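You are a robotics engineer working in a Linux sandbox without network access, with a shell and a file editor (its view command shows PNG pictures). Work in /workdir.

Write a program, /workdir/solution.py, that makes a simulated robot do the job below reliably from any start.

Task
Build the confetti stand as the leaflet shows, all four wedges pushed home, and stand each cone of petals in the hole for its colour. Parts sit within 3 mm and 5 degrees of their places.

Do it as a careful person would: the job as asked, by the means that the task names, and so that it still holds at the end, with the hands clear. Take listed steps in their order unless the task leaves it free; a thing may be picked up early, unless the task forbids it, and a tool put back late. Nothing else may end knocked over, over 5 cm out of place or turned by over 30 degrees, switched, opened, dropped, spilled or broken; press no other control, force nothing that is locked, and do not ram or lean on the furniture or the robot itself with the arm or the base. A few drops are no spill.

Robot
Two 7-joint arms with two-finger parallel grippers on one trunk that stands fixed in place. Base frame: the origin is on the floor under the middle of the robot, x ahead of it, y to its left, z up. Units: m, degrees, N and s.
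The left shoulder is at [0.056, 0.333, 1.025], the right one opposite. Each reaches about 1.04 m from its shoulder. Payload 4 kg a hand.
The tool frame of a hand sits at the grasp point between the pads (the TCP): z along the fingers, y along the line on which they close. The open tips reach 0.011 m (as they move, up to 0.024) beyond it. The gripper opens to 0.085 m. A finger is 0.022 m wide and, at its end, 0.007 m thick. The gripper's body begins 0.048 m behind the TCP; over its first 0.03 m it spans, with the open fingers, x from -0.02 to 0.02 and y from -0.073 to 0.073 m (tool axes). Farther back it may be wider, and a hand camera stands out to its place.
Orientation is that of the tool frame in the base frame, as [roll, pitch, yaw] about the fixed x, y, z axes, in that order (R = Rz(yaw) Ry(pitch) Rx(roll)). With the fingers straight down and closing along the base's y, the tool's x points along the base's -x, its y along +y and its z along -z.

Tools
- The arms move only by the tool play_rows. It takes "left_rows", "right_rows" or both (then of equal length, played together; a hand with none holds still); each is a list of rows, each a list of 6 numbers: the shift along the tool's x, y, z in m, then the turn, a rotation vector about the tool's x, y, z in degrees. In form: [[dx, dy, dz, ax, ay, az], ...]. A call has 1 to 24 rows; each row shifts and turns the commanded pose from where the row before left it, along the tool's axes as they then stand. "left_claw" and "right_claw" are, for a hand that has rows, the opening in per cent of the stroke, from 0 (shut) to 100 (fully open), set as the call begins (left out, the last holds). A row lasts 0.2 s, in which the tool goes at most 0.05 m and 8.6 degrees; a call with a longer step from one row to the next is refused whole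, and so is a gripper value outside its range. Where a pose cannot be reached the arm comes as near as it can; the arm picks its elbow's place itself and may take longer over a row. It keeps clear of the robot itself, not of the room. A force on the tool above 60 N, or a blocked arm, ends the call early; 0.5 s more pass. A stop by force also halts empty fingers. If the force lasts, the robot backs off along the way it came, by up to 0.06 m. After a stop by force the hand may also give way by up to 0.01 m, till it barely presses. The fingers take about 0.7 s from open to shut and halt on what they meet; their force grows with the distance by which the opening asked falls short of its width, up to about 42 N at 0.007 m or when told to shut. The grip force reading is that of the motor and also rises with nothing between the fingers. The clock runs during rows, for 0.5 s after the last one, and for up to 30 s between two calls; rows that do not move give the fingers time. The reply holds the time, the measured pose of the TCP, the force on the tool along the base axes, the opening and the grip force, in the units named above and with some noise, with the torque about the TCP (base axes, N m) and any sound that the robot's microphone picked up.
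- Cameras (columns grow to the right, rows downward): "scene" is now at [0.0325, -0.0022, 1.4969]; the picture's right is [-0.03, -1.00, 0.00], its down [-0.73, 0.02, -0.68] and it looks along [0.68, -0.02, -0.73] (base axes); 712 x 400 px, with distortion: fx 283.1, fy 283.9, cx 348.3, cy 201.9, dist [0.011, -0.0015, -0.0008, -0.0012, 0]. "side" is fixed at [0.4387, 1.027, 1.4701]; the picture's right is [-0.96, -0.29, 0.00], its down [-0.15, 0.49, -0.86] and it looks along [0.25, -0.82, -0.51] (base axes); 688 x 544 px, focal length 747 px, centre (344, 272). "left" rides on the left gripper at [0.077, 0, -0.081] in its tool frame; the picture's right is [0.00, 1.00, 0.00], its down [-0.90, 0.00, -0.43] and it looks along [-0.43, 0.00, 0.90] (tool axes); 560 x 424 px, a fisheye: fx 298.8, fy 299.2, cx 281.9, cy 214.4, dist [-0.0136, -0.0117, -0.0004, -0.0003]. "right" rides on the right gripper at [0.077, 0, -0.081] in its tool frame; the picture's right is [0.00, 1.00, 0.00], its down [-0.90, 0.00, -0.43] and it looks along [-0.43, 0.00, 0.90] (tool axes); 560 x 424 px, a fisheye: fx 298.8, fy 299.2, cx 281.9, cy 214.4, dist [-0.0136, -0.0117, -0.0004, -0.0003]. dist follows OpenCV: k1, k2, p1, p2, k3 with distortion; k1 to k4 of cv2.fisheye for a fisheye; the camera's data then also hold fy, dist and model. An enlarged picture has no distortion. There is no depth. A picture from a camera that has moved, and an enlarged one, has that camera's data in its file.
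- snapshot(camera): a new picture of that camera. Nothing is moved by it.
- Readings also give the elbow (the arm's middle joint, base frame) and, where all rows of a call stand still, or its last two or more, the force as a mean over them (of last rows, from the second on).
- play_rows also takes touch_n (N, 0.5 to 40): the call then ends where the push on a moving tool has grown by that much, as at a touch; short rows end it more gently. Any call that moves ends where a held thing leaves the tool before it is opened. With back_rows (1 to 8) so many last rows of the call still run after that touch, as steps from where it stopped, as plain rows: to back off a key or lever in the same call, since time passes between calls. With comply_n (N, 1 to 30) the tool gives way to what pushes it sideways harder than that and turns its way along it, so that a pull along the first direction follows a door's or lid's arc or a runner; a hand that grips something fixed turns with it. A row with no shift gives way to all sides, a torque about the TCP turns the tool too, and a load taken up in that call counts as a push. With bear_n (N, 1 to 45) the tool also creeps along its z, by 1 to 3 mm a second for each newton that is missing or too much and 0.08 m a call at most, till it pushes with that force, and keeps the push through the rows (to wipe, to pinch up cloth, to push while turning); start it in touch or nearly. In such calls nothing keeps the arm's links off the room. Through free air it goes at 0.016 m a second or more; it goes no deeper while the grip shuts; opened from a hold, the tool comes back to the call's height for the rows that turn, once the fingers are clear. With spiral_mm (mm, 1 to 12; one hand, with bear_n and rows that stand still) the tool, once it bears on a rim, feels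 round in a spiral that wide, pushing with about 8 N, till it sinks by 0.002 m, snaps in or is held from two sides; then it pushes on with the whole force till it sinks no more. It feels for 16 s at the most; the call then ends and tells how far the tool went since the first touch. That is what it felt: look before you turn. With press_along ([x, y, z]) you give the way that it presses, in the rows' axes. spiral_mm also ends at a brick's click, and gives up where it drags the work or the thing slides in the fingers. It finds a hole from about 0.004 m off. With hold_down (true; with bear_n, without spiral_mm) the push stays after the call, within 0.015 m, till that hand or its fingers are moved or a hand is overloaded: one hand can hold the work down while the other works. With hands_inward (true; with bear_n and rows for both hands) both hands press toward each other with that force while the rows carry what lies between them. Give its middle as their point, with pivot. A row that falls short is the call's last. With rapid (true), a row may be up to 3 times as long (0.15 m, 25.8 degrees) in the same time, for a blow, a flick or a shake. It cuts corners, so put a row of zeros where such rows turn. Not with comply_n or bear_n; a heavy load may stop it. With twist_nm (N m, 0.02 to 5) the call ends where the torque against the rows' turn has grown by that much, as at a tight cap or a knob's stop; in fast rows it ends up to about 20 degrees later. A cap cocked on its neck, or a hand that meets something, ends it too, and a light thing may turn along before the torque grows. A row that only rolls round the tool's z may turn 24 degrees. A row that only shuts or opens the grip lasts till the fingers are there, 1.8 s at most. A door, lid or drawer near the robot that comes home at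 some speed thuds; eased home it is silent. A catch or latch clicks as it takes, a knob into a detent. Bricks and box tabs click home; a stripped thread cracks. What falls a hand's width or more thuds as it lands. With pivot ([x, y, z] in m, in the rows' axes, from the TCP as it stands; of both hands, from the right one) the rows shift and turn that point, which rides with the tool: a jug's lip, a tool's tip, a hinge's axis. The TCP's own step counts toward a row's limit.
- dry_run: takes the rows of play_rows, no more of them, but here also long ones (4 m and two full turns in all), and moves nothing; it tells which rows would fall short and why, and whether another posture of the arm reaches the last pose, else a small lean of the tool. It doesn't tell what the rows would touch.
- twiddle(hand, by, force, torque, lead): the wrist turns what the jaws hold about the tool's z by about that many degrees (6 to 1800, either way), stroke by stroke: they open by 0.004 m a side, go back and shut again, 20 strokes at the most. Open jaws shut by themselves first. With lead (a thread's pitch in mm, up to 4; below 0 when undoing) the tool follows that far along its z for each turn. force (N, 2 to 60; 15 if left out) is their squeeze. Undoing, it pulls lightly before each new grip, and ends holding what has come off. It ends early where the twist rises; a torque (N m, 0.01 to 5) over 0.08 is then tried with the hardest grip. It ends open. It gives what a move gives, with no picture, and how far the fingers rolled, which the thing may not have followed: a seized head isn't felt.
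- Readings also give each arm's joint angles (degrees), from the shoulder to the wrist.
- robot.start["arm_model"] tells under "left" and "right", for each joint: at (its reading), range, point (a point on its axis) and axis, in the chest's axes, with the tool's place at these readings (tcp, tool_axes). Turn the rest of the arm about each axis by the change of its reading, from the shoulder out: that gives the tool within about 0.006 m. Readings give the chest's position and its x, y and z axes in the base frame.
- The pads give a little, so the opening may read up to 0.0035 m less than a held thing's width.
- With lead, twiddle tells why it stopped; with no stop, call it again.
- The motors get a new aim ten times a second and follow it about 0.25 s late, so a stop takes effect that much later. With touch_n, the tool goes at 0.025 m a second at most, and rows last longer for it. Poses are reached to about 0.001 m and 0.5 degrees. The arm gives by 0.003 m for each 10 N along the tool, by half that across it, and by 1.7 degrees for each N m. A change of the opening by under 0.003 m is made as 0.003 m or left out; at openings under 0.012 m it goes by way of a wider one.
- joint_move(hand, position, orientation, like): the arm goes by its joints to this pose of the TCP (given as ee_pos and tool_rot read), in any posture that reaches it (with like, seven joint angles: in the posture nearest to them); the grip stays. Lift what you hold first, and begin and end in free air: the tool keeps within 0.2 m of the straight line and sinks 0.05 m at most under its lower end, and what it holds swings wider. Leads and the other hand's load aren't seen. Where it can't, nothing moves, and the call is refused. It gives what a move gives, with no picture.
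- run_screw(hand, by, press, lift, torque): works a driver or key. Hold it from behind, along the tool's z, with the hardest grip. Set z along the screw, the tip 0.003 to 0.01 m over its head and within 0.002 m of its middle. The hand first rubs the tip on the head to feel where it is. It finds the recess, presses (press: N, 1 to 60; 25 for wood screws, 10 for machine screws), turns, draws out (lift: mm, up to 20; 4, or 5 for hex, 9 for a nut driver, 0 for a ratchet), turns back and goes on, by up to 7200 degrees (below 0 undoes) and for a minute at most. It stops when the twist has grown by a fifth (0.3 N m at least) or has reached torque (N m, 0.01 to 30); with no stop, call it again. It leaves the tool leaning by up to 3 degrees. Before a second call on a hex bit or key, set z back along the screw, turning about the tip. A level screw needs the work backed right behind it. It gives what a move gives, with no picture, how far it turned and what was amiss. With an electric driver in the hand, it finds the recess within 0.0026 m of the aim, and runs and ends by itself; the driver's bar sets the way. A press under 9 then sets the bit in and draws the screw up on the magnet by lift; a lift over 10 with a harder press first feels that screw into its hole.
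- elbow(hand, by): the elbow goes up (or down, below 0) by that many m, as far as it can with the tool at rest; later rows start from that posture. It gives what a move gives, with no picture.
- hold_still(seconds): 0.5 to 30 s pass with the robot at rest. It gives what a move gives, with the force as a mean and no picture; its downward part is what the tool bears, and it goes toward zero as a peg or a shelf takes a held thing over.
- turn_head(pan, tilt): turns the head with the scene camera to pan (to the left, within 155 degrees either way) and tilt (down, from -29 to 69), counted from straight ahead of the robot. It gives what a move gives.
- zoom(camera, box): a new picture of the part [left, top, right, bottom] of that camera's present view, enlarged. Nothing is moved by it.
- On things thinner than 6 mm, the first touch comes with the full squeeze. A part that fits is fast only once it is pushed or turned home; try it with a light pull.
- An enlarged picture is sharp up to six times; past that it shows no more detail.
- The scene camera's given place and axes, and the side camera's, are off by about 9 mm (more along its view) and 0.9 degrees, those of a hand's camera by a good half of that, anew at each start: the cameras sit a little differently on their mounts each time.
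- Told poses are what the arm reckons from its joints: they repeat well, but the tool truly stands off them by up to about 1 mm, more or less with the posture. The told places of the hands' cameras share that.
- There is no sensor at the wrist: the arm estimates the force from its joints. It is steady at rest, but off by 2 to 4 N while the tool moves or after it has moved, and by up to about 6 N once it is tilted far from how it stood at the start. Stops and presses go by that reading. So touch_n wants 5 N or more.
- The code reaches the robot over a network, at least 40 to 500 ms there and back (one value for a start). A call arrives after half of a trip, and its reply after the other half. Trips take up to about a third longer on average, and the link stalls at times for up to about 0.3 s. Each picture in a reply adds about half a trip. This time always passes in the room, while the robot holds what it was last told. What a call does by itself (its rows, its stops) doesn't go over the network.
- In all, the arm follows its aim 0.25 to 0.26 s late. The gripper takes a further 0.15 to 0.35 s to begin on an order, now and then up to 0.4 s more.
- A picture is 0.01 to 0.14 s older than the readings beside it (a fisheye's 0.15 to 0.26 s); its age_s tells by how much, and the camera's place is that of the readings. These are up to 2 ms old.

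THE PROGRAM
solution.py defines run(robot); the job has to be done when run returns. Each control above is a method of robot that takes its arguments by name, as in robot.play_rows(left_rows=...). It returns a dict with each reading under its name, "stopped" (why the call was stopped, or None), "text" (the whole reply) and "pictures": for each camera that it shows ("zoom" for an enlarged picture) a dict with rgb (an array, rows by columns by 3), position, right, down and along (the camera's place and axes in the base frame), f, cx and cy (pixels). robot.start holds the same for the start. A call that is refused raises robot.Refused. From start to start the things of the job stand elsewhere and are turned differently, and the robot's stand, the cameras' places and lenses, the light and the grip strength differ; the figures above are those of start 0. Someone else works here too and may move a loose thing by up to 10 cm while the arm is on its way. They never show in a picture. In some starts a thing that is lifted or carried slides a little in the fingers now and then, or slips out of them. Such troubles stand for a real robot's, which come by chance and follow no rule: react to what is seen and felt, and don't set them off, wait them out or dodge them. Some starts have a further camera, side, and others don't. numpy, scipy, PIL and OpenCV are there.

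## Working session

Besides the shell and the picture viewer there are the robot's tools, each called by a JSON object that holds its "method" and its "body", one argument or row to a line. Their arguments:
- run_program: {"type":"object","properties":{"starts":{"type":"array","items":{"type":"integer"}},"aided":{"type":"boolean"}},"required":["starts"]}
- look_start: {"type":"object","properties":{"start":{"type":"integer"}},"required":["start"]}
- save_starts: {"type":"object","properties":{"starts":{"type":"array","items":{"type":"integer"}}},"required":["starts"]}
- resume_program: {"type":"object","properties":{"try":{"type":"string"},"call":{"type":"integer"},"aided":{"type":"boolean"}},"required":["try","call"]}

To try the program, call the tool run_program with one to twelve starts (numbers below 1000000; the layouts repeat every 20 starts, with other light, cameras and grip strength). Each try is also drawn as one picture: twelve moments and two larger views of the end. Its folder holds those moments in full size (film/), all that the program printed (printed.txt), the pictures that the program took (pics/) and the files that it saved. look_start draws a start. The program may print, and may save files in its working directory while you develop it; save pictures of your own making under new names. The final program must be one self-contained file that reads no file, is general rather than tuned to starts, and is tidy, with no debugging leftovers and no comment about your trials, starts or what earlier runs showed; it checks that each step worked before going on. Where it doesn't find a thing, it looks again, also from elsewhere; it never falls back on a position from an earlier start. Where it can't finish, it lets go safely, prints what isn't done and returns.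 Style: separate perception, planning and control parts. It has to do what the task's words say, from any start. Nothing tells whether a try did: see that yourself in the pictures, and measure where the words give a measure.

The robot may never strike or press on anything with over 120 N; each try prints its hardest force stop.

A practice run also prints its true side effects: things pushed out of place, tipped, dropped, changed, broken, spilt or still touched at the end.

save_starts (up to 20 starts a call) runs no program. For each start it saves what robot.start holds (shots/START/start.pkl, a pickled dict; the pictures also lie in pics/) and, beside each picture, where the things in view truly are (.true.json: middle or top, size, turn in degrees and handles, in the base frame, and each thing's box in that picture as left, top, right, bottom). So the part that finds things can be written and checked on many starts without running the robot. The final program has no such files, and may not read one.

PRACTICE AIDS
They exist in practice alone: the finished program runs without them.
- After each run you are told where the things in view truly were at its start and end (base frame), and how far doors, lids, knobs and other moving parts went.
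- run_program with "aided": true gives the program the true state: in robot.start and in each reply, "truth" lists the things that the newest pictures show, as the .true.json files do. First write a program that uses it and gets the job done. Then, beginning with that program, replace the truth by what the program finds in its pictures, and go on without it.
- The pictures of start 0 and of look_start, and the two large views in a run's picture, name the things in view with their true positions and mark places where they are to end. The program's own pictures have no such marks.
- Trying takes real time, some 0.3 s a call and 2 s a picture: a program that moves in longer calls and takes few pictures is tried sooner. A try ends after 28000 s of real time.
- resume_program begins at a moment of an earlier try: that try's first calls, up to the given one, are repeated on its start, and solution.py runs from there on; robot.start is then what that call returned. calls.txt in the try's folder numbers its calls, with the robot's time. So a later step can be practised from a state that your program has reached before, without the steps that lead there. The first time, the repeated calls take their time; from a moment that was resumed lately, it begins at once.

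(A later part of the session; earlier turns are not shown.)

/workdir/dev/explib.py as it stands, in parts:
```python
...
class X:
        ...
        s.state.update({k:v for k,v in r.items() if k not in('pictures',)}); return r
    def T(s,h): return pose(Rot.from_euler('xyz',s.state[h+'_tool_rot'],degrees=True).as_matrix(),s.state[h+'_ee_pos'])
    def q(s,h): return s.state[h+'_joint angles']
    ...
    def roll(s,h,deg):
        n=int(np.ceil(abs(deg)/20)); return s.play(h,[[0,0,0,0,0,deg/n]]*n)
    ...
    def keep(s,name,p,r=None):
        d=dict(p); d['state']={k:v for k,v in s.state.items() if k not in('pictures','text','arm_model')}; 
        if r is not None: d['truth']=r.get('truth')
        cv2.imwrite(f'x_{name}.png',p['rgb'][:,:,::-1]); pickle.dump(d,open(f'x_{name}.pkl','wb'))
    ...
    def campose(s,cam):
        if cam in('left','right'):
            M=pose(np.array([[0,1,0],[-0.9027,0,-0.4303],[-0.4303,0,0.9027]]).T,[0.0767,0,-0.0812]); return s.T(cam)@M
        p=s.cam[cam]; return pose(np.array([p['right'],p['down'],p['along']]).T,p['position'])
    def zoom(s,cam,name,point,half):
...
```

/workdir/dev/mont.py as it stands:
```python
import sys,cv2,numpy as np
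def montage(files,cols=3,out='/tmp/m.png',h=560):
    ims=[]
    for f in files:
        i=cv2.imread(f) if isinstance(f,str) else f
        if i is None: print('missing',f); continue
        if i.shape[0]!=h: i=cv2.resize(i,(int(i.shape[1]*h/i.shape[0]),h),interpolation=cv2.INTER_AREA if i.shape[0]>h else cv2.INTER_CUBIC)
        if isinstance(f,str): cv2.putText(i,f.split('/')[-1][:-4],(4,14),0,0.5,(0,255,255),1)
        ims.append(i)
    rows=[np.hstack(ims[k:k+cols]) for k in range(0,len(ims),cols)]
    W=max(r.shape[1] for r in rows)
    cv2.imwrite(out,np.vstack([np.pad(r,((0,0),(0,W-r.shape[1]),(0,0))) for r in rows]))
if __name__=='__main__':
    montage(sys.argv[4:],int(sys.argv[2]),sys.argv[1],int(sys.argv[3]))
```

View /tmp/a.png

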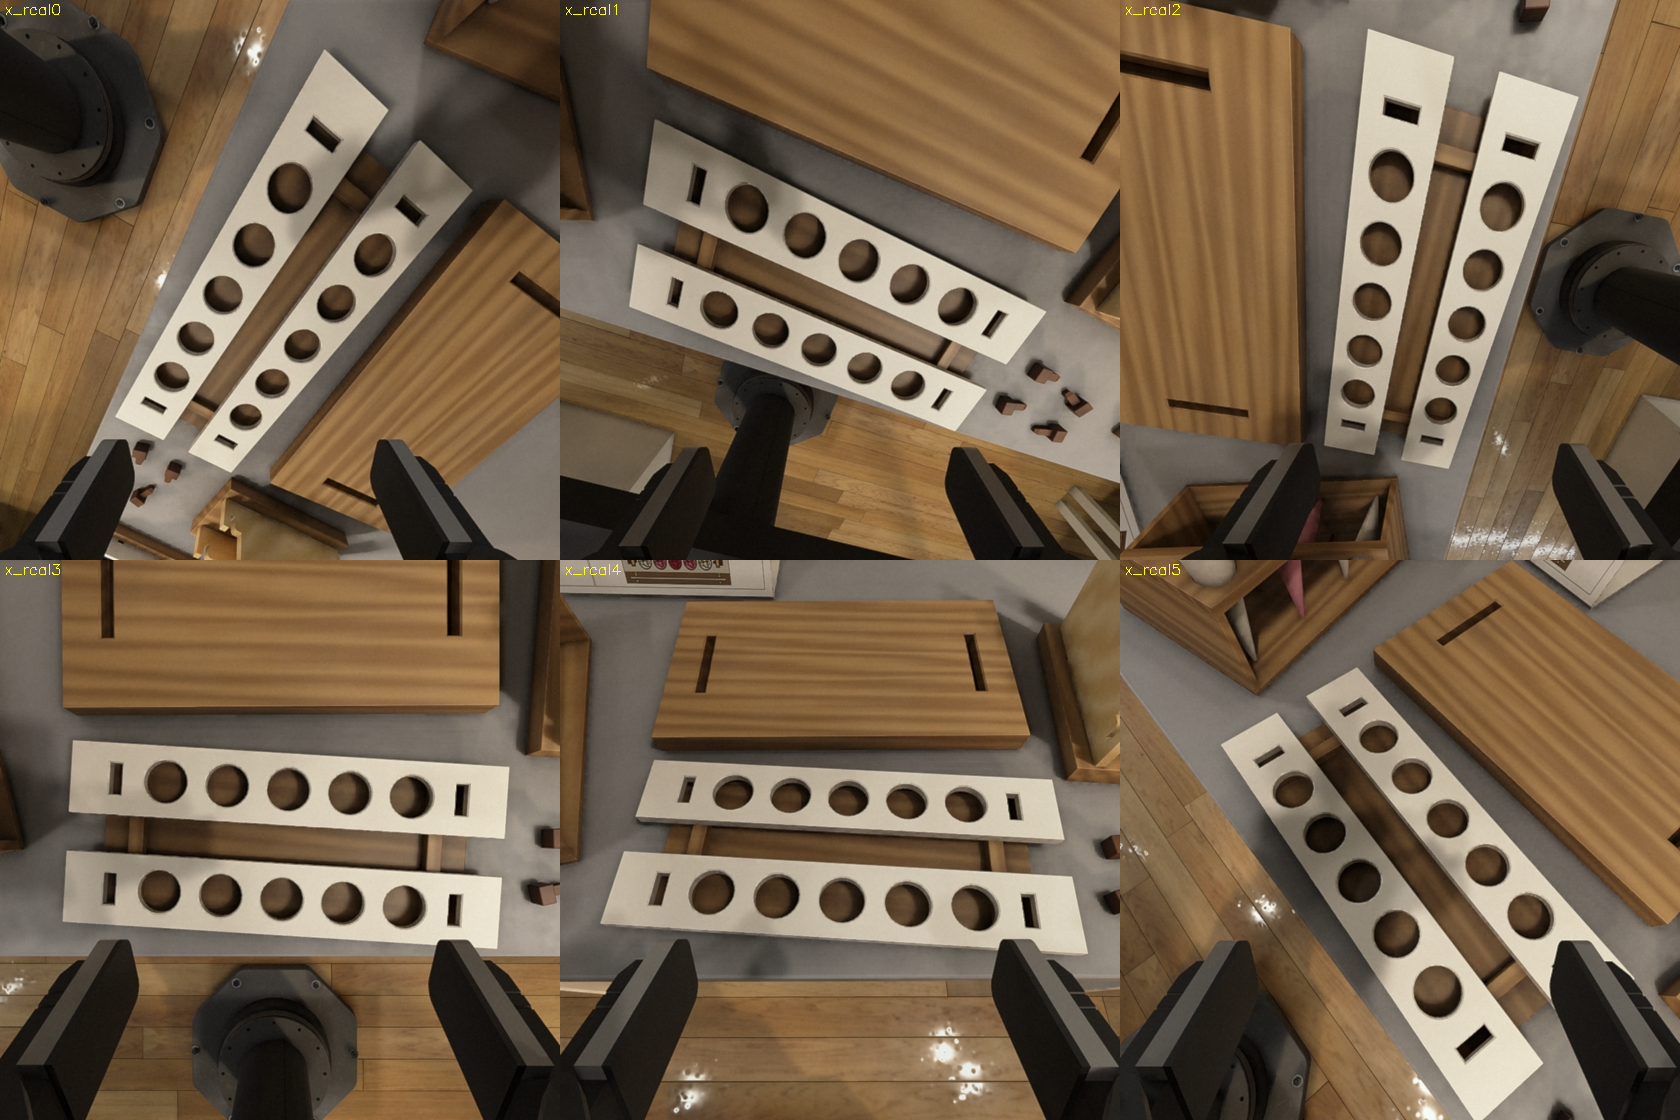

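View /tmp/b.png

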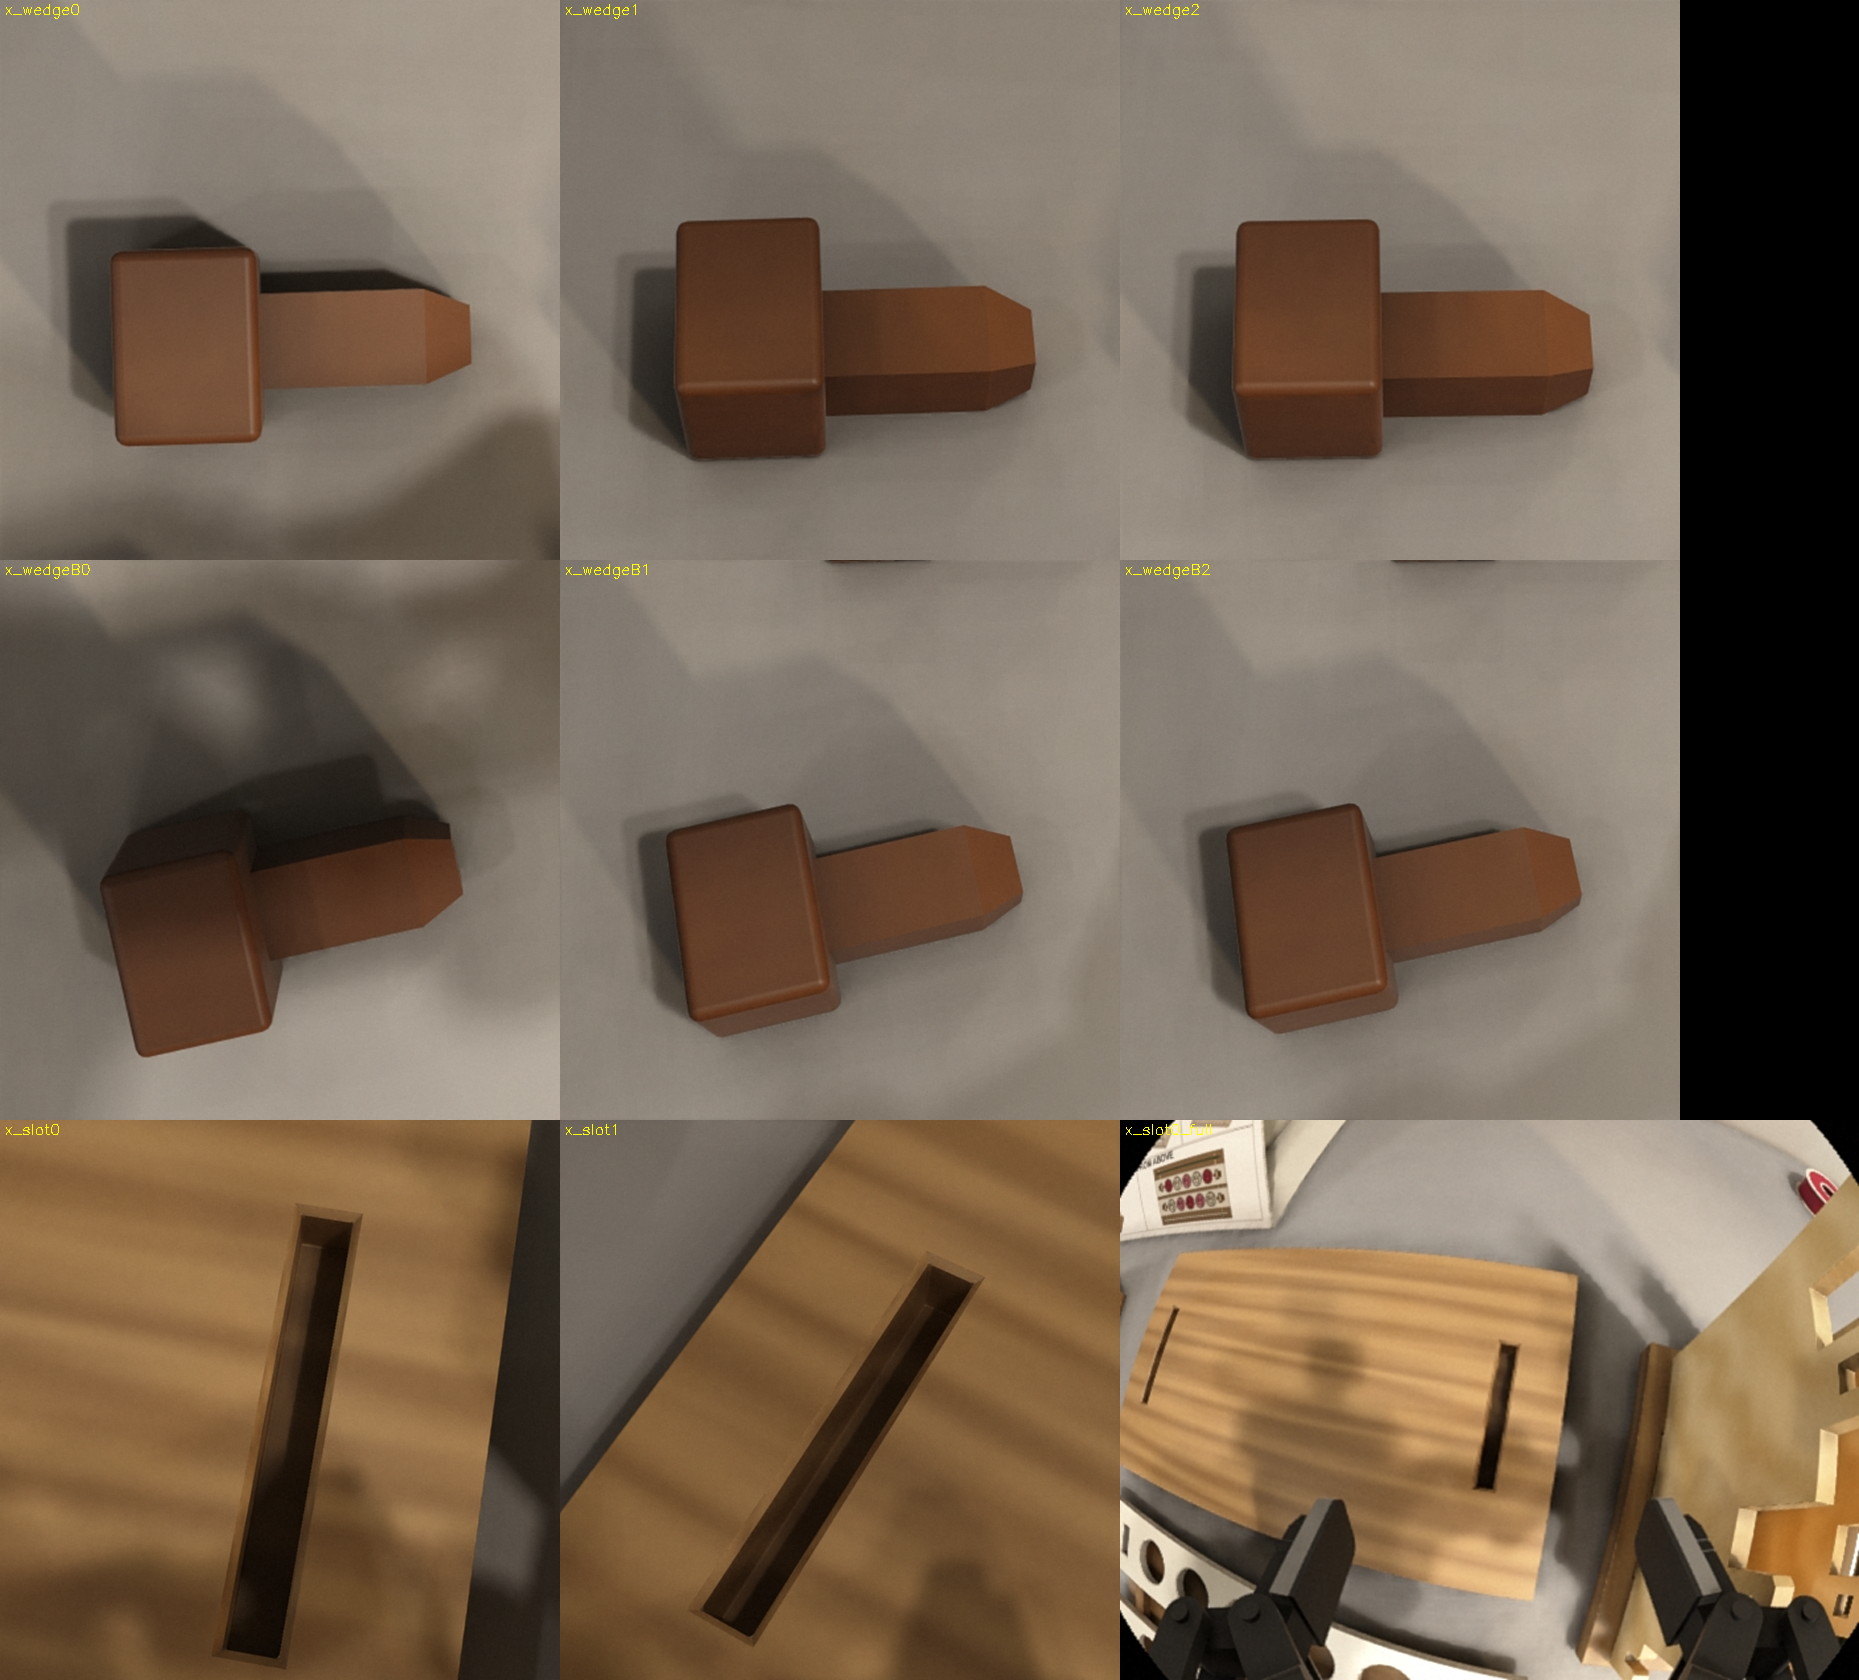

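View /tmp/c.png

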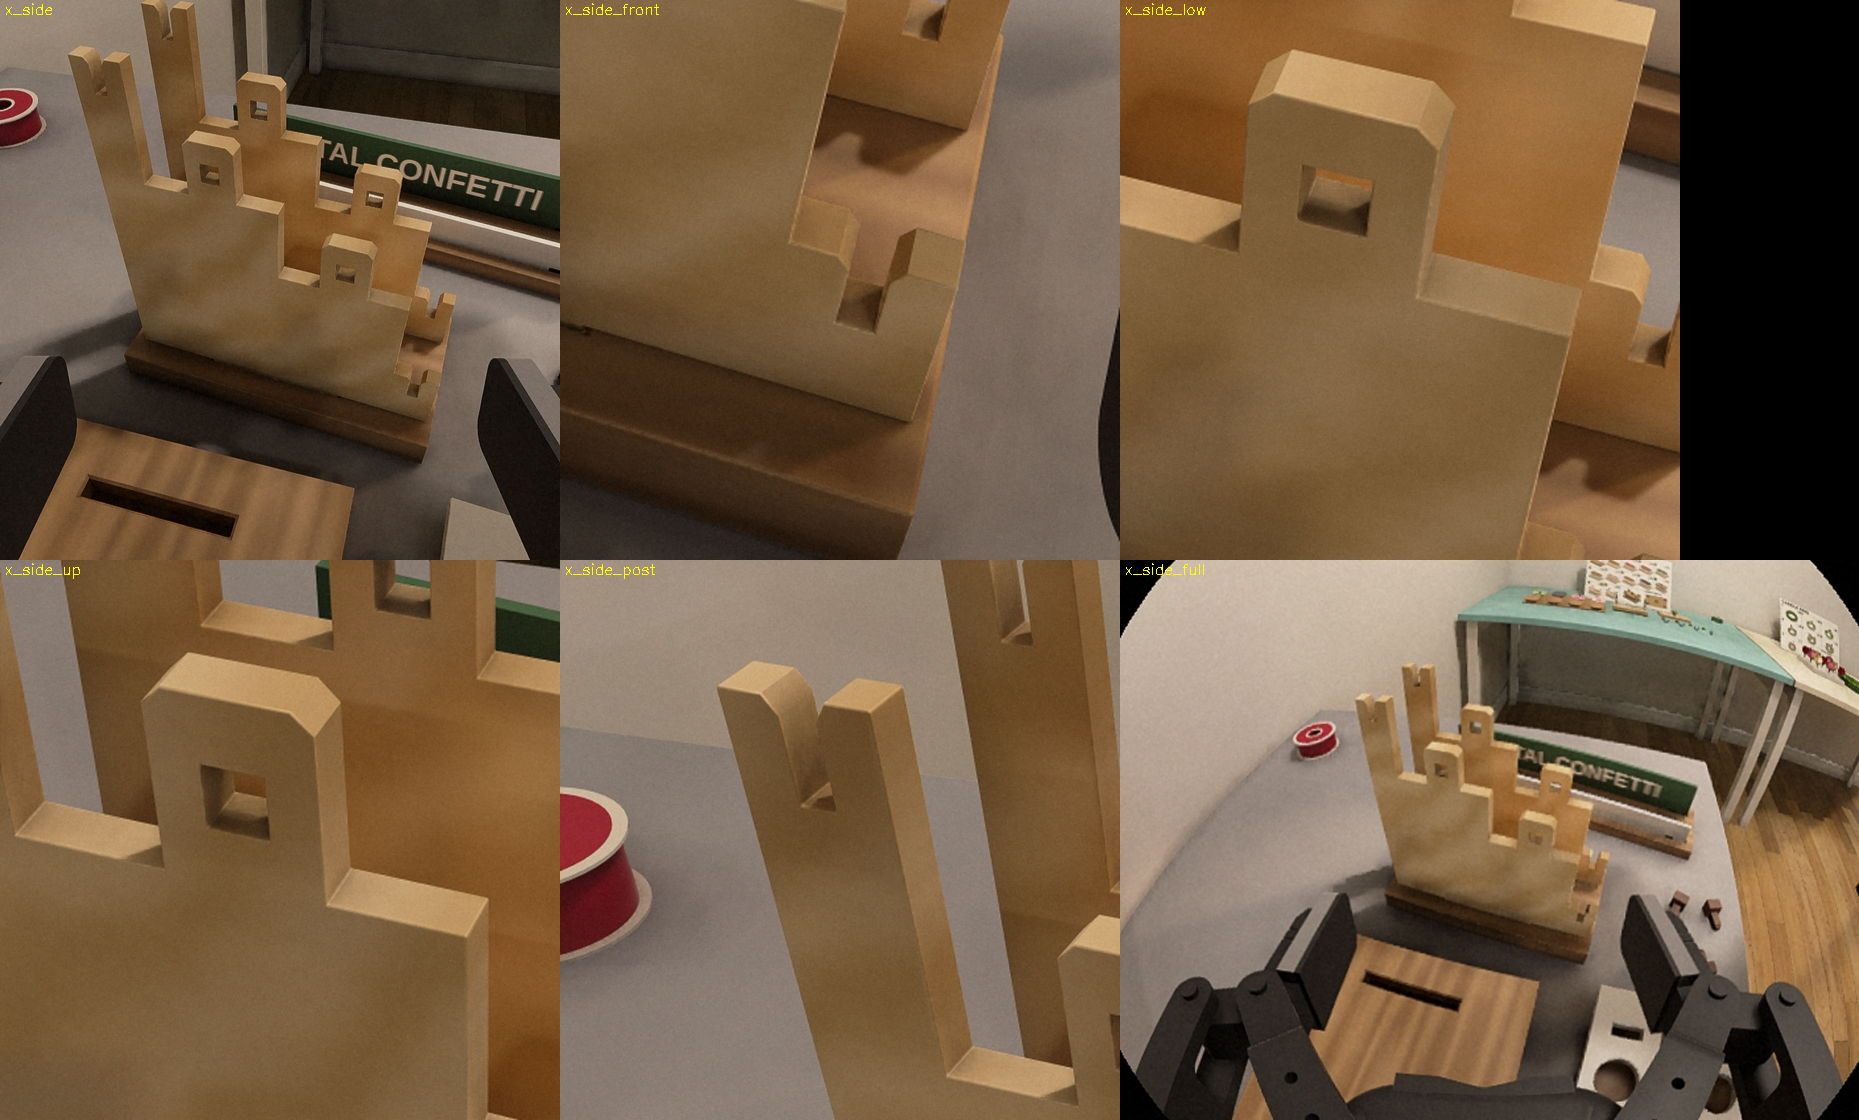

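```bash
cd /workdir/dev; cat > p0_head.py <<'EOF'
"""Builds the confetti stand from its leaflet and fills it with the cones of petals.

The file has five parts: geometry, models of the things, perception, planning and control,
followed by the steps of the job. Lengths are in metres unless a name or a comment says mm.
"""
import itertools

import cv2
import numpy as np
from scipy.optimize import least_squares
from scipy.spatial import ConvexHull
from scipy.spatial.transform import Rotation

MM = 0.001


# ======================================================================================
# Geometry
# ======================================================================================

def pose(rotation=None, position=(0, 0, 0)):
    T = np.eye(4)
    if rotation is not None:
        T[:3, :3] = rotation
    T[:3, 3] = position
    return T


def shift(x=0.0, y=0.0, z=0.0):
    return pose(None, (x, y, z))


def rot(vector):
    return cv2.Rodrigues(np.asarray(vector, float))[0]


def rotvec(rotation):
    return Rotation.from_matrix(rotation).as_rotvec()


def rot_x(degrees):
    return rot([np.radians(degrees), 0, 0])


def rot_y(degrees):
    return rot([0, np.radians(degrees), 0])


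def rot_z(degrees):
    return rot([0, 0, np.radians(degrees)])


def inverse(T):
    return pose(T[:3, :3].T, -T[:3, :3].T @ T[:3, 3])


def apply(T, points):
    return np.asarray(points, float) @ T[:3, :3].T + T[:3, 3]


def nudge(six):
    """The pose made of a shift and a rotation vector."""
    return pose(rot(six[3:]), six[:3])


def flat(x, y, z, yaw):
    return pose(rot_z(yaw), (x, y, z))


def yaw_of(T):
    return np.degrees(np.arctan2(T[1, 0], T[0, 0]))


def wrap(degrees):
    return (degrees + 180) % 360 - 180


def unit(v):
    return v / np.maximum(np.linalg.norm(v, axis=-1, keepdims=True), 1e-12)


def apart(A, B):
    """Distance and angle (degrees) between two poses."""
    return np.linalg.norm(A[:3, 3] - B[:3, 3]), np.degrees(np.linalg.norm(rotvec(A[:3, :3].T @ B[:3, :3])))


def blend(A, B, share):
    turn = rotvec(A[:3, :3].T @ B[:3, :3])
    return pose(A[:3, :3] @ rot(turn * share), A[:3, 3] + (B[:3, 3] - A[:3, 3]) * share)


def pointing(yaw, lean, roll=0.0):
    """Tool orientation: fingers down, leaning toward the heading yaw, camera on the upper side."""
    return rot_z(yaw) @ rot_y(-lean) @ np.diag([1.0, -1.0, -1.0]) @ rot_z(roll)

EOF
cat > p1_solids.py <<'EOF'

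# ======================================================================================
# Models of the things
# ======================================================================================

class Plate:
    """A flat outline with holes (mm), drawn out between two levels along the third of the named axes."""

    def __init__(self, outline, levels, axes="xyz", holes=()):
        self.loops = [self._wound(outline, 1)] + [self._wound(hole, -1) for hole in holes]
        self.levels = np.array(levels) * MM
        self.frame = np.eye(3)[["xyz".index(axis) for axis in axes]]
        self.starts = np.vstack(self.loops)
        self.runs = np.vstack([np.roll(loop, -1, 0) - loop for loop in self.loops])
        self.corners = np.vstack([np.c_[self.loops[0], np.full(len(self.loops[0]), level)]
                                  for level in self.levels]) @ self.frame

    @staticmethod
    def _wound(points, sense):
        loop = np.array(points, float) * MM
        area = np.sum(loop[:, 0] * np.roll(loop[:, 1], -1) - loop[:, 1] * np.roll(loop[:, 0], -1))
        return loop if area * sense > 0 else loop[::-1]

    def edges(self):
        """Yields each edge as its two ends and the normals of its two faces."""
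        for loop in self.loops:
            ahead = np.roll(loop, -1, 0)
            runs = unit(ahead - loop)
            walls = np.c_[runs[:, 1], -runs[:, 0], np.zeros(len(loop))]
            for i in range(len(loop)):
                for level, cap in zip(self.levels, (-1.0, 1.0)):
                    yield np.array([[*loop[i], level], [*ahead[i], level], walls[i], [0, 0, cap]]) @ self.frame
                if walls[i] @ walls[i - 1] < 0.9:
                    yield np.array([[*loop[i], self.levels[0]], [*loop[i], self.levels[1]],
                                    walls[i], walls[i - 1]]) @ self.frame

    def hides(self, points, eye):
        """Whether the plate lies between each point and the eye."""
        points, eye = points @ self.frame.T, self.frame @ eye
        rays = eye - points
        depth = np.where(np.abs(rays[:, 2:]) < 1e-9, 1e-9, rays[:, 2:])
        cuts = np.clip(np.sort((self.levels - points[:, 2:]) / depth, axis=1), 0, 1)
        near = points[:, :2] + cuts[:, :1] * rays[:, :2]
        far = points[:, :2] + cuts[:, 1:] * rays[:, :2]
        close = (cuts[:, 1] > cuts[:, 0]) & np.all(np.maximum(near, far) >= self.starts.min(0), 1) \
            & np.all(np.minimum(near, far) <= self.starts.max(0), 1)
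        offset = self.starts - near[close, None]
        run = (far - near)[close, None] + 1e-9
        det = run[..., 0] * self.runs[:, 1] - run[..., 1] * self.runs[:, 0] + 1e-30
        on_ray = (offset[..., 0] * self.runs[:, 1] - offset[..., 1] * self.runs[:, 0]) / det
        on_edge = (offset[..., 0] * run[..., 1] - offset[..., 1] * run[..., 0]) / det
        crossed = (on_edge >= 0) & (on_edge < 1) & (on_ray > 0)
        hidden = np.zeros(len(points), bool)
        hidden[close] = (crossed & (on_ray < 1)).any(1) | (crossed.sum(1) % 2 == 1)
        return hidden


class Hull:
    """The convex body around some points (mm)."""

    def __init__(self, points):
        self.corners = np.array(points, float) * MM
        self.hull = ConvexHull(self.corners)
        self.planes = np.unique(self.hull.equations.round(9), axis=0)

    def edges(self):
        normals = self.hull.equations[:, :3]
        for i, neighbours in enumerate(self.hull.neighbors):
            for k, j in enumerate(neighbours):
                if j > i and normals[i] @ normals[j] < 0.97:
                    yield np.vstack([self.corners[np.delete(self.hull.simplices[i], k)], normals[i], normals[j]])

    def hides(self, points, eye):
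        outside = points @ self.planes[:, :3].T + self.planes[:, 3]
        rate = (eye - points) @ self.planes[:, :3].T + 1e-15
        cut = -outside / rate
        enters = np.where(rate < 0, cut, 0).max(1)
        leaves = np.where(rate > 0, cut, 1).min(1)
        return np.maximum(enters, 0) < np.minimum(leaves, 1)


class Shape:
    """A rigid thing made of solids, with points spread along its edges."""

    def __init__(self, solids, spacing=2.0, keep=None):
        self.solids = solids
        self.corners = np.vstack([solid.corners for solid in solids])
        self.middle = (self.corners.min(0) + self.corners.max(0)) / 2
        samples = []
        for start, end, face_a, face_b in itertools.chain(*(solid.edges() for solid in solids)):
            count = max(1, int(np.linalg.norm(end - start) / (spacing * MM)))
            samples += [[start + (end - start) * (i + 0.5) / count, unit(end - start), face_a, face_b]
                        for i in range(count)]
        samples = np.array(samples)
        if keep is not None:
            samples = samples[keep(samples[:, 0] / MM)]
        self.points, self.tangents, self.face_a, self.face_b = samples.transpose(1, 0, 2)

    def hides(self, T, points, eye):
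        """Whether the thing, standing at T, lies between each point and the eye."""
        local = inverse(T)
        points, eye = apply(local, points), apply(local, eye)
        return np.any([solid.hides(points, eye) for solid in self.solids], axis=0)


def box(x, y, z):
    return Hull(list(itertools.product(x, y, z)))


def rectangle(u, v, half_u, half_v):
    return [(u - half_u, v - half_v), (u + half_u, v - half_v), (u + half_u, v + half_v), (u - half_u, v + half_v)]


def circle(u, v, radius, count=32):
    angles = np.arange(count) * 2 * np.pi / count
    return list(zip(u + radius * np.cos(angles), v + radius * np.sin(angles)))

EOF
cat > tools.py <<'EOF'
"""offline helpers"""
import pickle,glob,json,sys
exec(open('/workdir/dev/p0_head.py').read()); exec(open('/workdir/dev/p1_solids.py').read())
from mont import montage
np.set_printoptions(suppress=True,precision=3,linewidth=170)
class V:
    def __init__(s,f,C=None):
        p=pickle.load(open(f,'rb')); s.p=p; s.rgb=p['rgb']; s.img=cv2.GaussianBlur(p['rgb'].astype(np.float32),(0,0),0.7)
        s.told=pose(Rotation.from_matrix(np.array([p['right'],p['down'],p['along']]).T).as_matrix(),p['position'])
        s.f=p['f']; s.c=np.array([p['cx'],p['cy']])-0.5; s.C=np.eye(4) if C is None else C
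    @property
    def T(s): return s.told@s.C
    def tool(s,h):
        st=s.p['state']; return pose(Rotation.from_euler('xyz',st[h+'_tool_rot'],degrees=True).as_matrix(),st[h+'_ee_pos'])
    def proj(s,P,T=None,k=1):
        c=apply(inverse(s.T if T is None else T),P); return c[...,:2]/c[...,2:]*s.f*k+s.c
    def rays(s,uv): return np.c_[(np.atleast_2d(uv)-s.c)/s.f,np.ones(len(np.atleast_2d(uv)))]@s.T[:3,:3].T
    def onplane(s,uv,T,axis,val):
        I=inverse(T); o=apply(I,s.T[:3,3]); d=s.rays(uv)@I[:3,:3].T
        return o+d*((val-o[axis])/d[:,axis])[:,None]
    def ortho(s,T,axes,lo,hi,val,res):
        a,b=['xyz'.index(k) for k in axes]; c=3-a-b
        U,W=np.meshgrid(np.arange(lo[0],hi[0],res),np.arange(hi[1],lo[1],-res))
        P=np.zeros(U.shape+(3,)); P[...,a]=U;P[...,b]=W;P[...,c]=val
        uv=s.proj(apply(T,P*MM)).astype(np.float32)
        return cv2.remap(s.rgb,uv[...,0],uv[...,1],cv2.INTER_CUBIC)[:,:,::-1].copy()
def grid(im,lo,hi,res,step,lab=2):
    o=im.copy()
    for k,u in enumerate(np.arange(np.ceil(lo[0]/step)*step,hi[0],step)):
        x=int(round((u-lo[0])/res)); cv2.line(o,(x,0),(x,im.shape[0]),(255,255,0),1)
    for k,w in enumerate(np.arange(np.ceil(lo[1]/step)*step,hi[1],step)):
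        y=int(round((hi[1]-w)/res)); cv2.line(o,(0,y),(im.shape[1],y),(255,255,0),1)
    o=cv2.addWeighted(o,0.25,im,0.75,0)
    for u in np.arange(np.ceil(lo[0]/step/lab)*step*lab,hi[0],step*lab): cv2.putText(o,'%g'%u,(int((u-lo[0])/res)-8,12),0,0.4,(0,255,255),1)
    for w in np.arange(np.ceil(lo[1]/step/lab)*step*lab,hi[1],step*lab): cv2.putText(o,'%g'%w,(2,int((hi[1]-w)/res)+4),0,0.4,(0,255,255),1)
    return o
def visible(v,sh,T,others=()):
    eye=v.T[:3,3]; P=apply(T,sh.points); d=unit(eye-P)
    a=np.sum(d*(sh.face_a@T[:3,:3].T),1); b=np.sum(d*(sh.face_b@T[:3,:3].T),1)
    uv=v.proj(P); H,W=v.rgb.shape[:2]
    ok=(np.maximum(a,b)>0.05)&(uv>6).all(1)&(uv<[W-7,H-7]).all(1)&((P-eye)@v.T[:3,2]>0.02)
    idx=np.flatnonzero(ok)
    Q=apply(T,sh.points[idx]+unit(sh.face_a+sh.face_b)[idx]*0.0002)
    for s,S in [(sh,T),*others]:
        h=s.hides(S,Q,eye); idx=idx[~h]; Q=Q[~h]
    return idx
def match(v,sh,T,R,others=(),minstr=0.02):
    idx=visible(v,sh,T,others); P=apply(T,sh.points[idx]); uv=v.proj(P)
    t=unit(v.proj(P+sh.tangents[idx]@T[:3,:3].T*1e-4)-uv); n=np.c_[-t[:,1],t[:,0]]
    o=np.arange(-R-2,R+3); al=np.arange(-2,3)
    G=(uv[:,None,None]+o[None,:,None,None]*n[:,None,None]+al[None,None,:,None]*t[:,None,None]).reshape(len(uv),-1,2).astype(np.float32)
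    if not len(uv): return idx,uv,n,np.zeros(0)
    pr=cv2.remap(v.img,G[...,0],G[...,1],cv2.INTER_LINEAR,borderMode=cv2.BORDER_REPLICATE).reshape(len(uv),len(o),5,3).mean(2)
    g=np.linalg.norm(pr[:,2:]-pr[:,:-2],axis=2)/(np.linalg.norm(pr.mean(1),axis=1)[:,None]+40)
    c=g[:,1:-1]; pk=(c>=g[:,:-2])&(c>=g[:,2:]); oo=o[2:-2]
    k=np.argmax(pk*c*np.exp(-0.5*(oo/(0.7*R))**2),1); r=np.arange(len(k))
    a,b,cc=g[r,k],g[r,k+1],g[r,k+2]; off=oo[k]+0.5*(a-cc)/np.minimum(a-2*b+cc,-1e-9)
    ok=pk[r,k]&(b>minstr)
    return idx[ok],(uv+off[:,None]*n)[ok],n[ok],b[ok]
def draw(v,items,scale=1,others=()):
    im=cv2.resize(v.rgb[:,:,::-1],None,fx=scale,fy=scale,interpolation=cv2.INTER_CUBIC)
    for sh,T in items:
        for u in v.proj(apply(T,sh.points[visible(v,sh,T,[o for o in items if o[1] is not T]+list(others))])):
            cv2.circle(im,tuple(np.round(((u+0.5)*scale-0.5)*16).astype(int)),10,(0,255,0),-1,cv2.LINE_AA,4)
    return im
def fit(model,x0,Rs=(12,8,5,3,3),prior=None,verbose=True):
    """model(x) -> list of (view, camera pose, shape, T)"""
    x=np.array(x0,float)
    for R in Rs:
        ms=[]
        items=model(x)
        for v,Tc,sh,T in items:
            v.C=inverse(v.told)@Tc; ms.append(match(v,sh,T,R,[(s,S) for w,_,s,S in items if w is v and S is not T]+getattr(v,'occ',[])))
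        def res(x):
            out=[np.sum((v.proj(apply(T,sh.points[i]),Tc)-m)*n,1) for (v,Tc,sh,T),(i,m,n,b) in zip(model(x),ms)]
            if prior: out.append(prior(x))
            return np.concatenate(out)
        s=least_squares(res,x,loss='soft_l1' if R>5 else 'cauchy',f_scale=max(0.4,R/8),max_nfev=8,diff_step=None,x_scale='jac'); x=s.x
        if verbose: print('R',R,'n',len(s.fun),'mad %.3f'%np.median(np.abs(s.fun)))
    for v,Tc,sh,T in model(x): v.C=inverse(v.told)@Tc
    return x
EOF
cat > m1.py <<'EOF'
from tools import *
D='/workdir/runs/004_start0/x_'
def shelf(r=16.5,pitch=48,sx=12.5,sy=5.5,sp=135):
    return Shape([Plate(rectangle(0,0,28,170),(-9,0),holes=[circle(0,pitch*k,r) for k in range(-2,3)]+[rectangle(0,s*sp,sx,sy) for s in(-1,1)])],keep=lambda p:p[:,2]>-0.1)
SH=shelf()
BASE=Shape([Plate(rectangle(0,0,95,170),(-22,0))],keep=lambda p:p[:,2]>-0.1)
out={}
for h in 'rl':
    vs=[V(D+f'{h}cal{i}.pkl') for i in range(6)]
    def model(x,free=False):
        A=flat(0.532+x[6]*MM,-0.019+x[7]*MM,0.763,-4+x[8]); B=flat(0.618+x[9]*MM,-0.025+x[10]*MM,0.763,-4+x[11]); S=flat(0.778+x[12]*MM,-0.018+x[13]*MM,0.762,x[14])
        C=nudge(x[:6]*MM); it=[]
        for k,v in enumerate(vs):
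            Tc=v.told@C
            if len(x)>15: Tc=Tc@nudge(x[15+6*k:21+6*k]*MM)
            it+=[(v,Tc,SH,A),(v,Tc,SH,B),(v,Tc,BASE,S)]
        return it
    x=fit(model,np.zeros(15),Rs=(20,14,10,6,4,3))
    print(h,x)
    x=fit(model,np.r_[x,np.zeros(36)],Rs=(3,3),prior=lambda x:x[15:]*0.2)
    print(h,x[:15]); print(x[15:].reshape(6,6))
    out[h]=nudge(x[:6]*MM)
    it=model(x)
    montage([draw(v,[(s,T) for w,_,s,T in it if w is v]) for v in vs],3,f'/tmp/{h}.png')
    if h=='r':
        v=vs[3]; cv2.imwrite('/tmp/o.png',grid(v.ortho(it[0][3],'yx',(-180,-35),(10,35),0,0.1),(-180,-35),(10,35),0.1,5))
    out[h+'items']=[(i[3]) for i in it[:3]]
pickle.dump(out,open('cal004.pkl','wb'))
EOF
time python3 m1.py
```

```text
R 20 n 9595 mad 2.004
R 14 n 9567 mad 0.444
R 10 n 9526 mad 0.358
R 6 n 9503 mad 0.294
R 4 n 9477 mad 0.198
R 3 n 9470 mad 0.174
r [-0.432 -5.413 10.083 -1.654 -4.967  0.54   0.528 -1.061  0.389  0.367 -0.548  0.361 -0.021 -1.13   0.198]
R 3 n 9507 mad 0.128
R 3 n 9508 mad 0.086
r [-0.608 -5.531 10.123 -2.048 -3.953  0.306  0.47  -1.295  0.414  0.283 -0.712  0.411 -0.064 -1.253  0.246]
[[-0.209 -0.114  0.137 -0.755 -0.019 -0.047]
 [-0.373  0.28   0.089  1.23   0.539  0.21 ]
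 [-0.033  0.465  0.012  1.807 -0.093  0.803]
 [ 0.252 -0.823  0.219 -9.15   1.098  0.307]
 [-0.227  0.395 -0.161  1.522  0.328 -0.946]
 [-0.158  0.17   0.001 -0.858  0.775 -0.94 ]]
R 20 n 9588 mad 1.580
R 14 n 9562 mad 0.300
R 10 n 9560 mad 0.260
R 6 n 9540 mad 0.246
R 4 n 9514 mad 0.224
R 3 n 9490 mad 0.218
l [ 1.865  6.38  -0.94  -5.785 -4.24  -9.287  0.388 -0.344  0.641  0.096  0.528  0.604 -0.156  0.519  0.424]
R 3 n 9527 mad 0.111
R 3 n 9526 mad 0.083
l [ 1.606  5.695 -1.298 -7.369 -3.288 -5.935  0.477 -0.507  0.472  0.291  0.17   0.447  0.038 -0.199  0.279]
[[-0.139  0.341  0.083 -0.76   0.174 -0.033]
 [-0.534  0.355  0.342  0.461  0.919  0.633]
 [-0.072  0.567  0.077  1.137 -1.33  -0.883]
 [ 0.134 -0.041 -0.093 -0.083 -0.259 -0.189]
 [-0.33  -0.633 -0.039 -0.907  0.142 -0.123]
 [ 1.243 -0.645 -0.373  0.204  0.107  0.543]]
real	0m8.440s
user	0m13.048s
sys	0m0.437s
```

View /tmp/r.png

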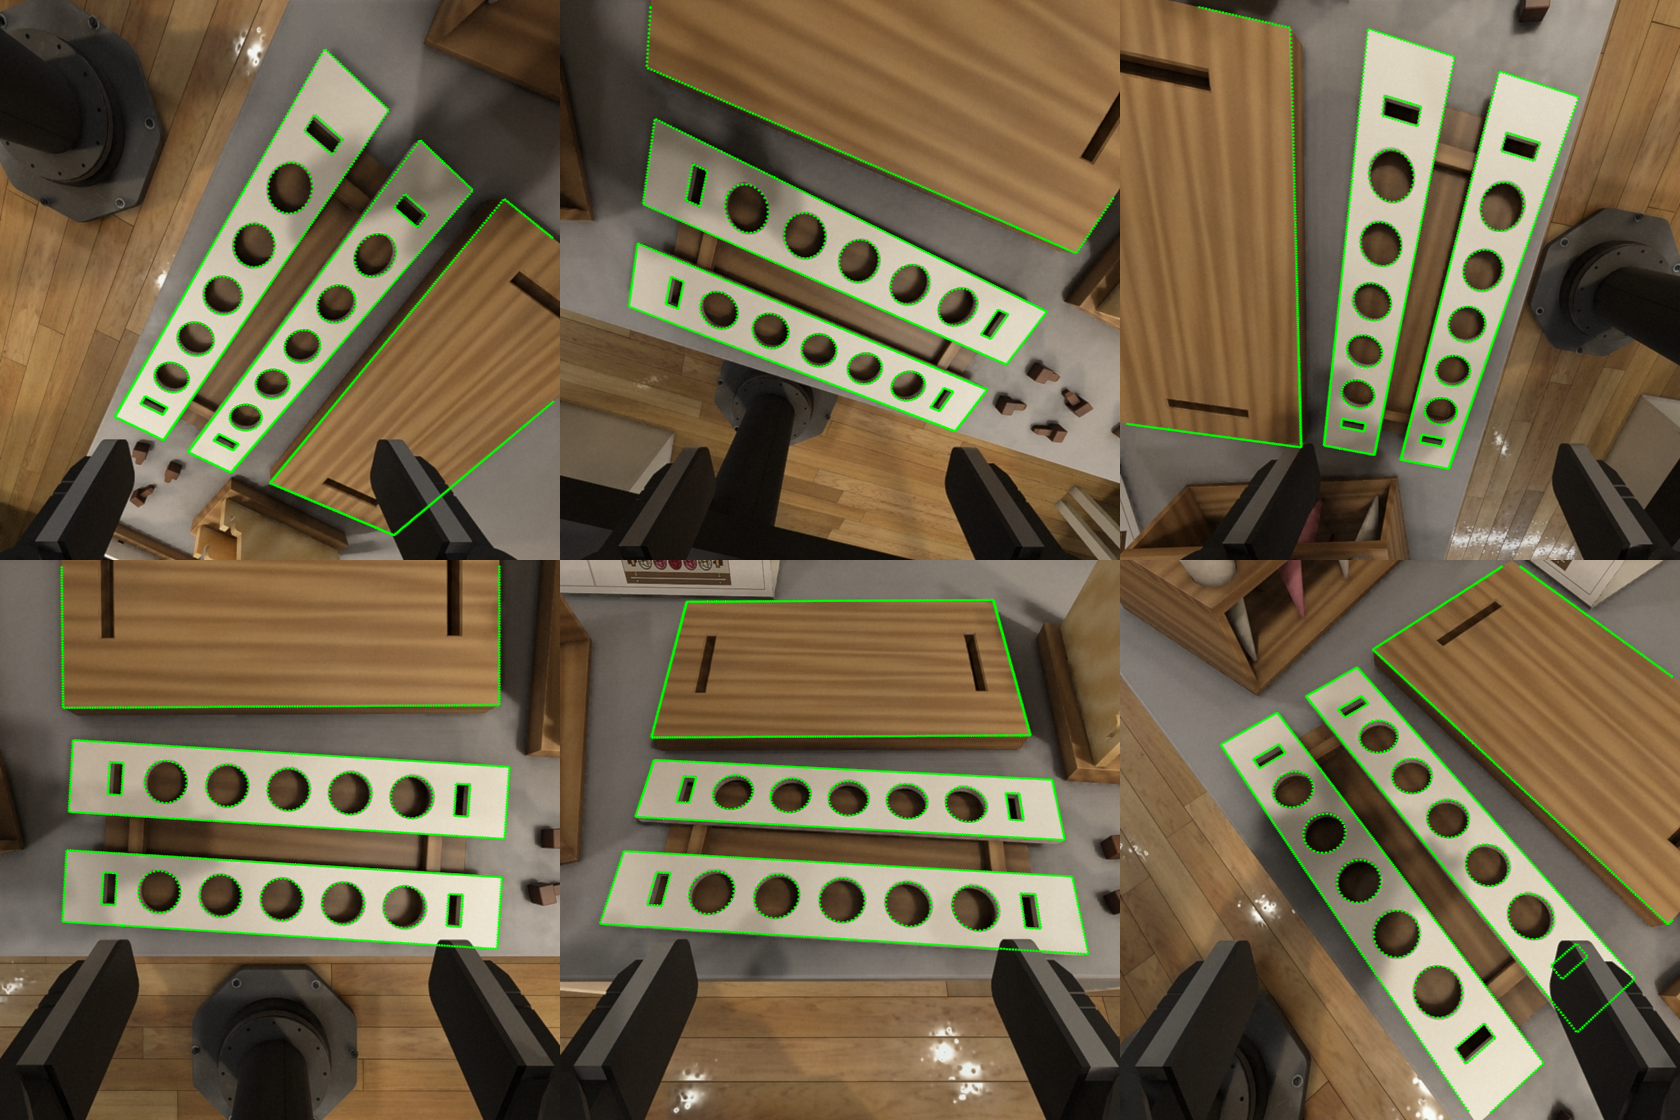

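```bash
cd /workdir/dev; cat > m2.py <<'EOF'
from tools import *
D='/workdir/runs/004_start0/x_'
cal=pickle.load(open('cal004.pkl','rb'))
v=V(D+'side.pkl',cal['l'])
T=flat(0.74,-0.25,0.762,-4)
lo,hi=(-100,-10),(100,195)
cv2.imwrite('/tmp/o1.png',grid(v.ortho(T,'xz',lo,hi,4.5,0.16),lo,hi,0.16,5))
ims=[]
for i,y in enumerate((-135,135)):
    v=V(D+f'slot{i}.pkl',cal['r']); lo,hi=(-45,y-12),(45,y+12)
    ims.append(grid(v.ortho(cal['ritems'][2],'xy',lo,hi,0,0.06),lo,hi,0.06,1,5))
v=V(D+'wedge0.pkl',cal['r']); T=flat(0.58,-0.251,0.74,-88)
w=[]
for z in (7,15):
    lo,hi=(-20,-12),(20,12); w.append(grid(v.ortho(T,'xy',lo,hi,z,40/750),lo,hi,40/750,1,5))
ims.append(np.hstack(w)[:,:1500])
cv2.imwrite('/tmp/o2.png',np.vstack([i[:,:1500] for i in ims]))
EOF
python3 m2.py
```

```text
(no output)
```

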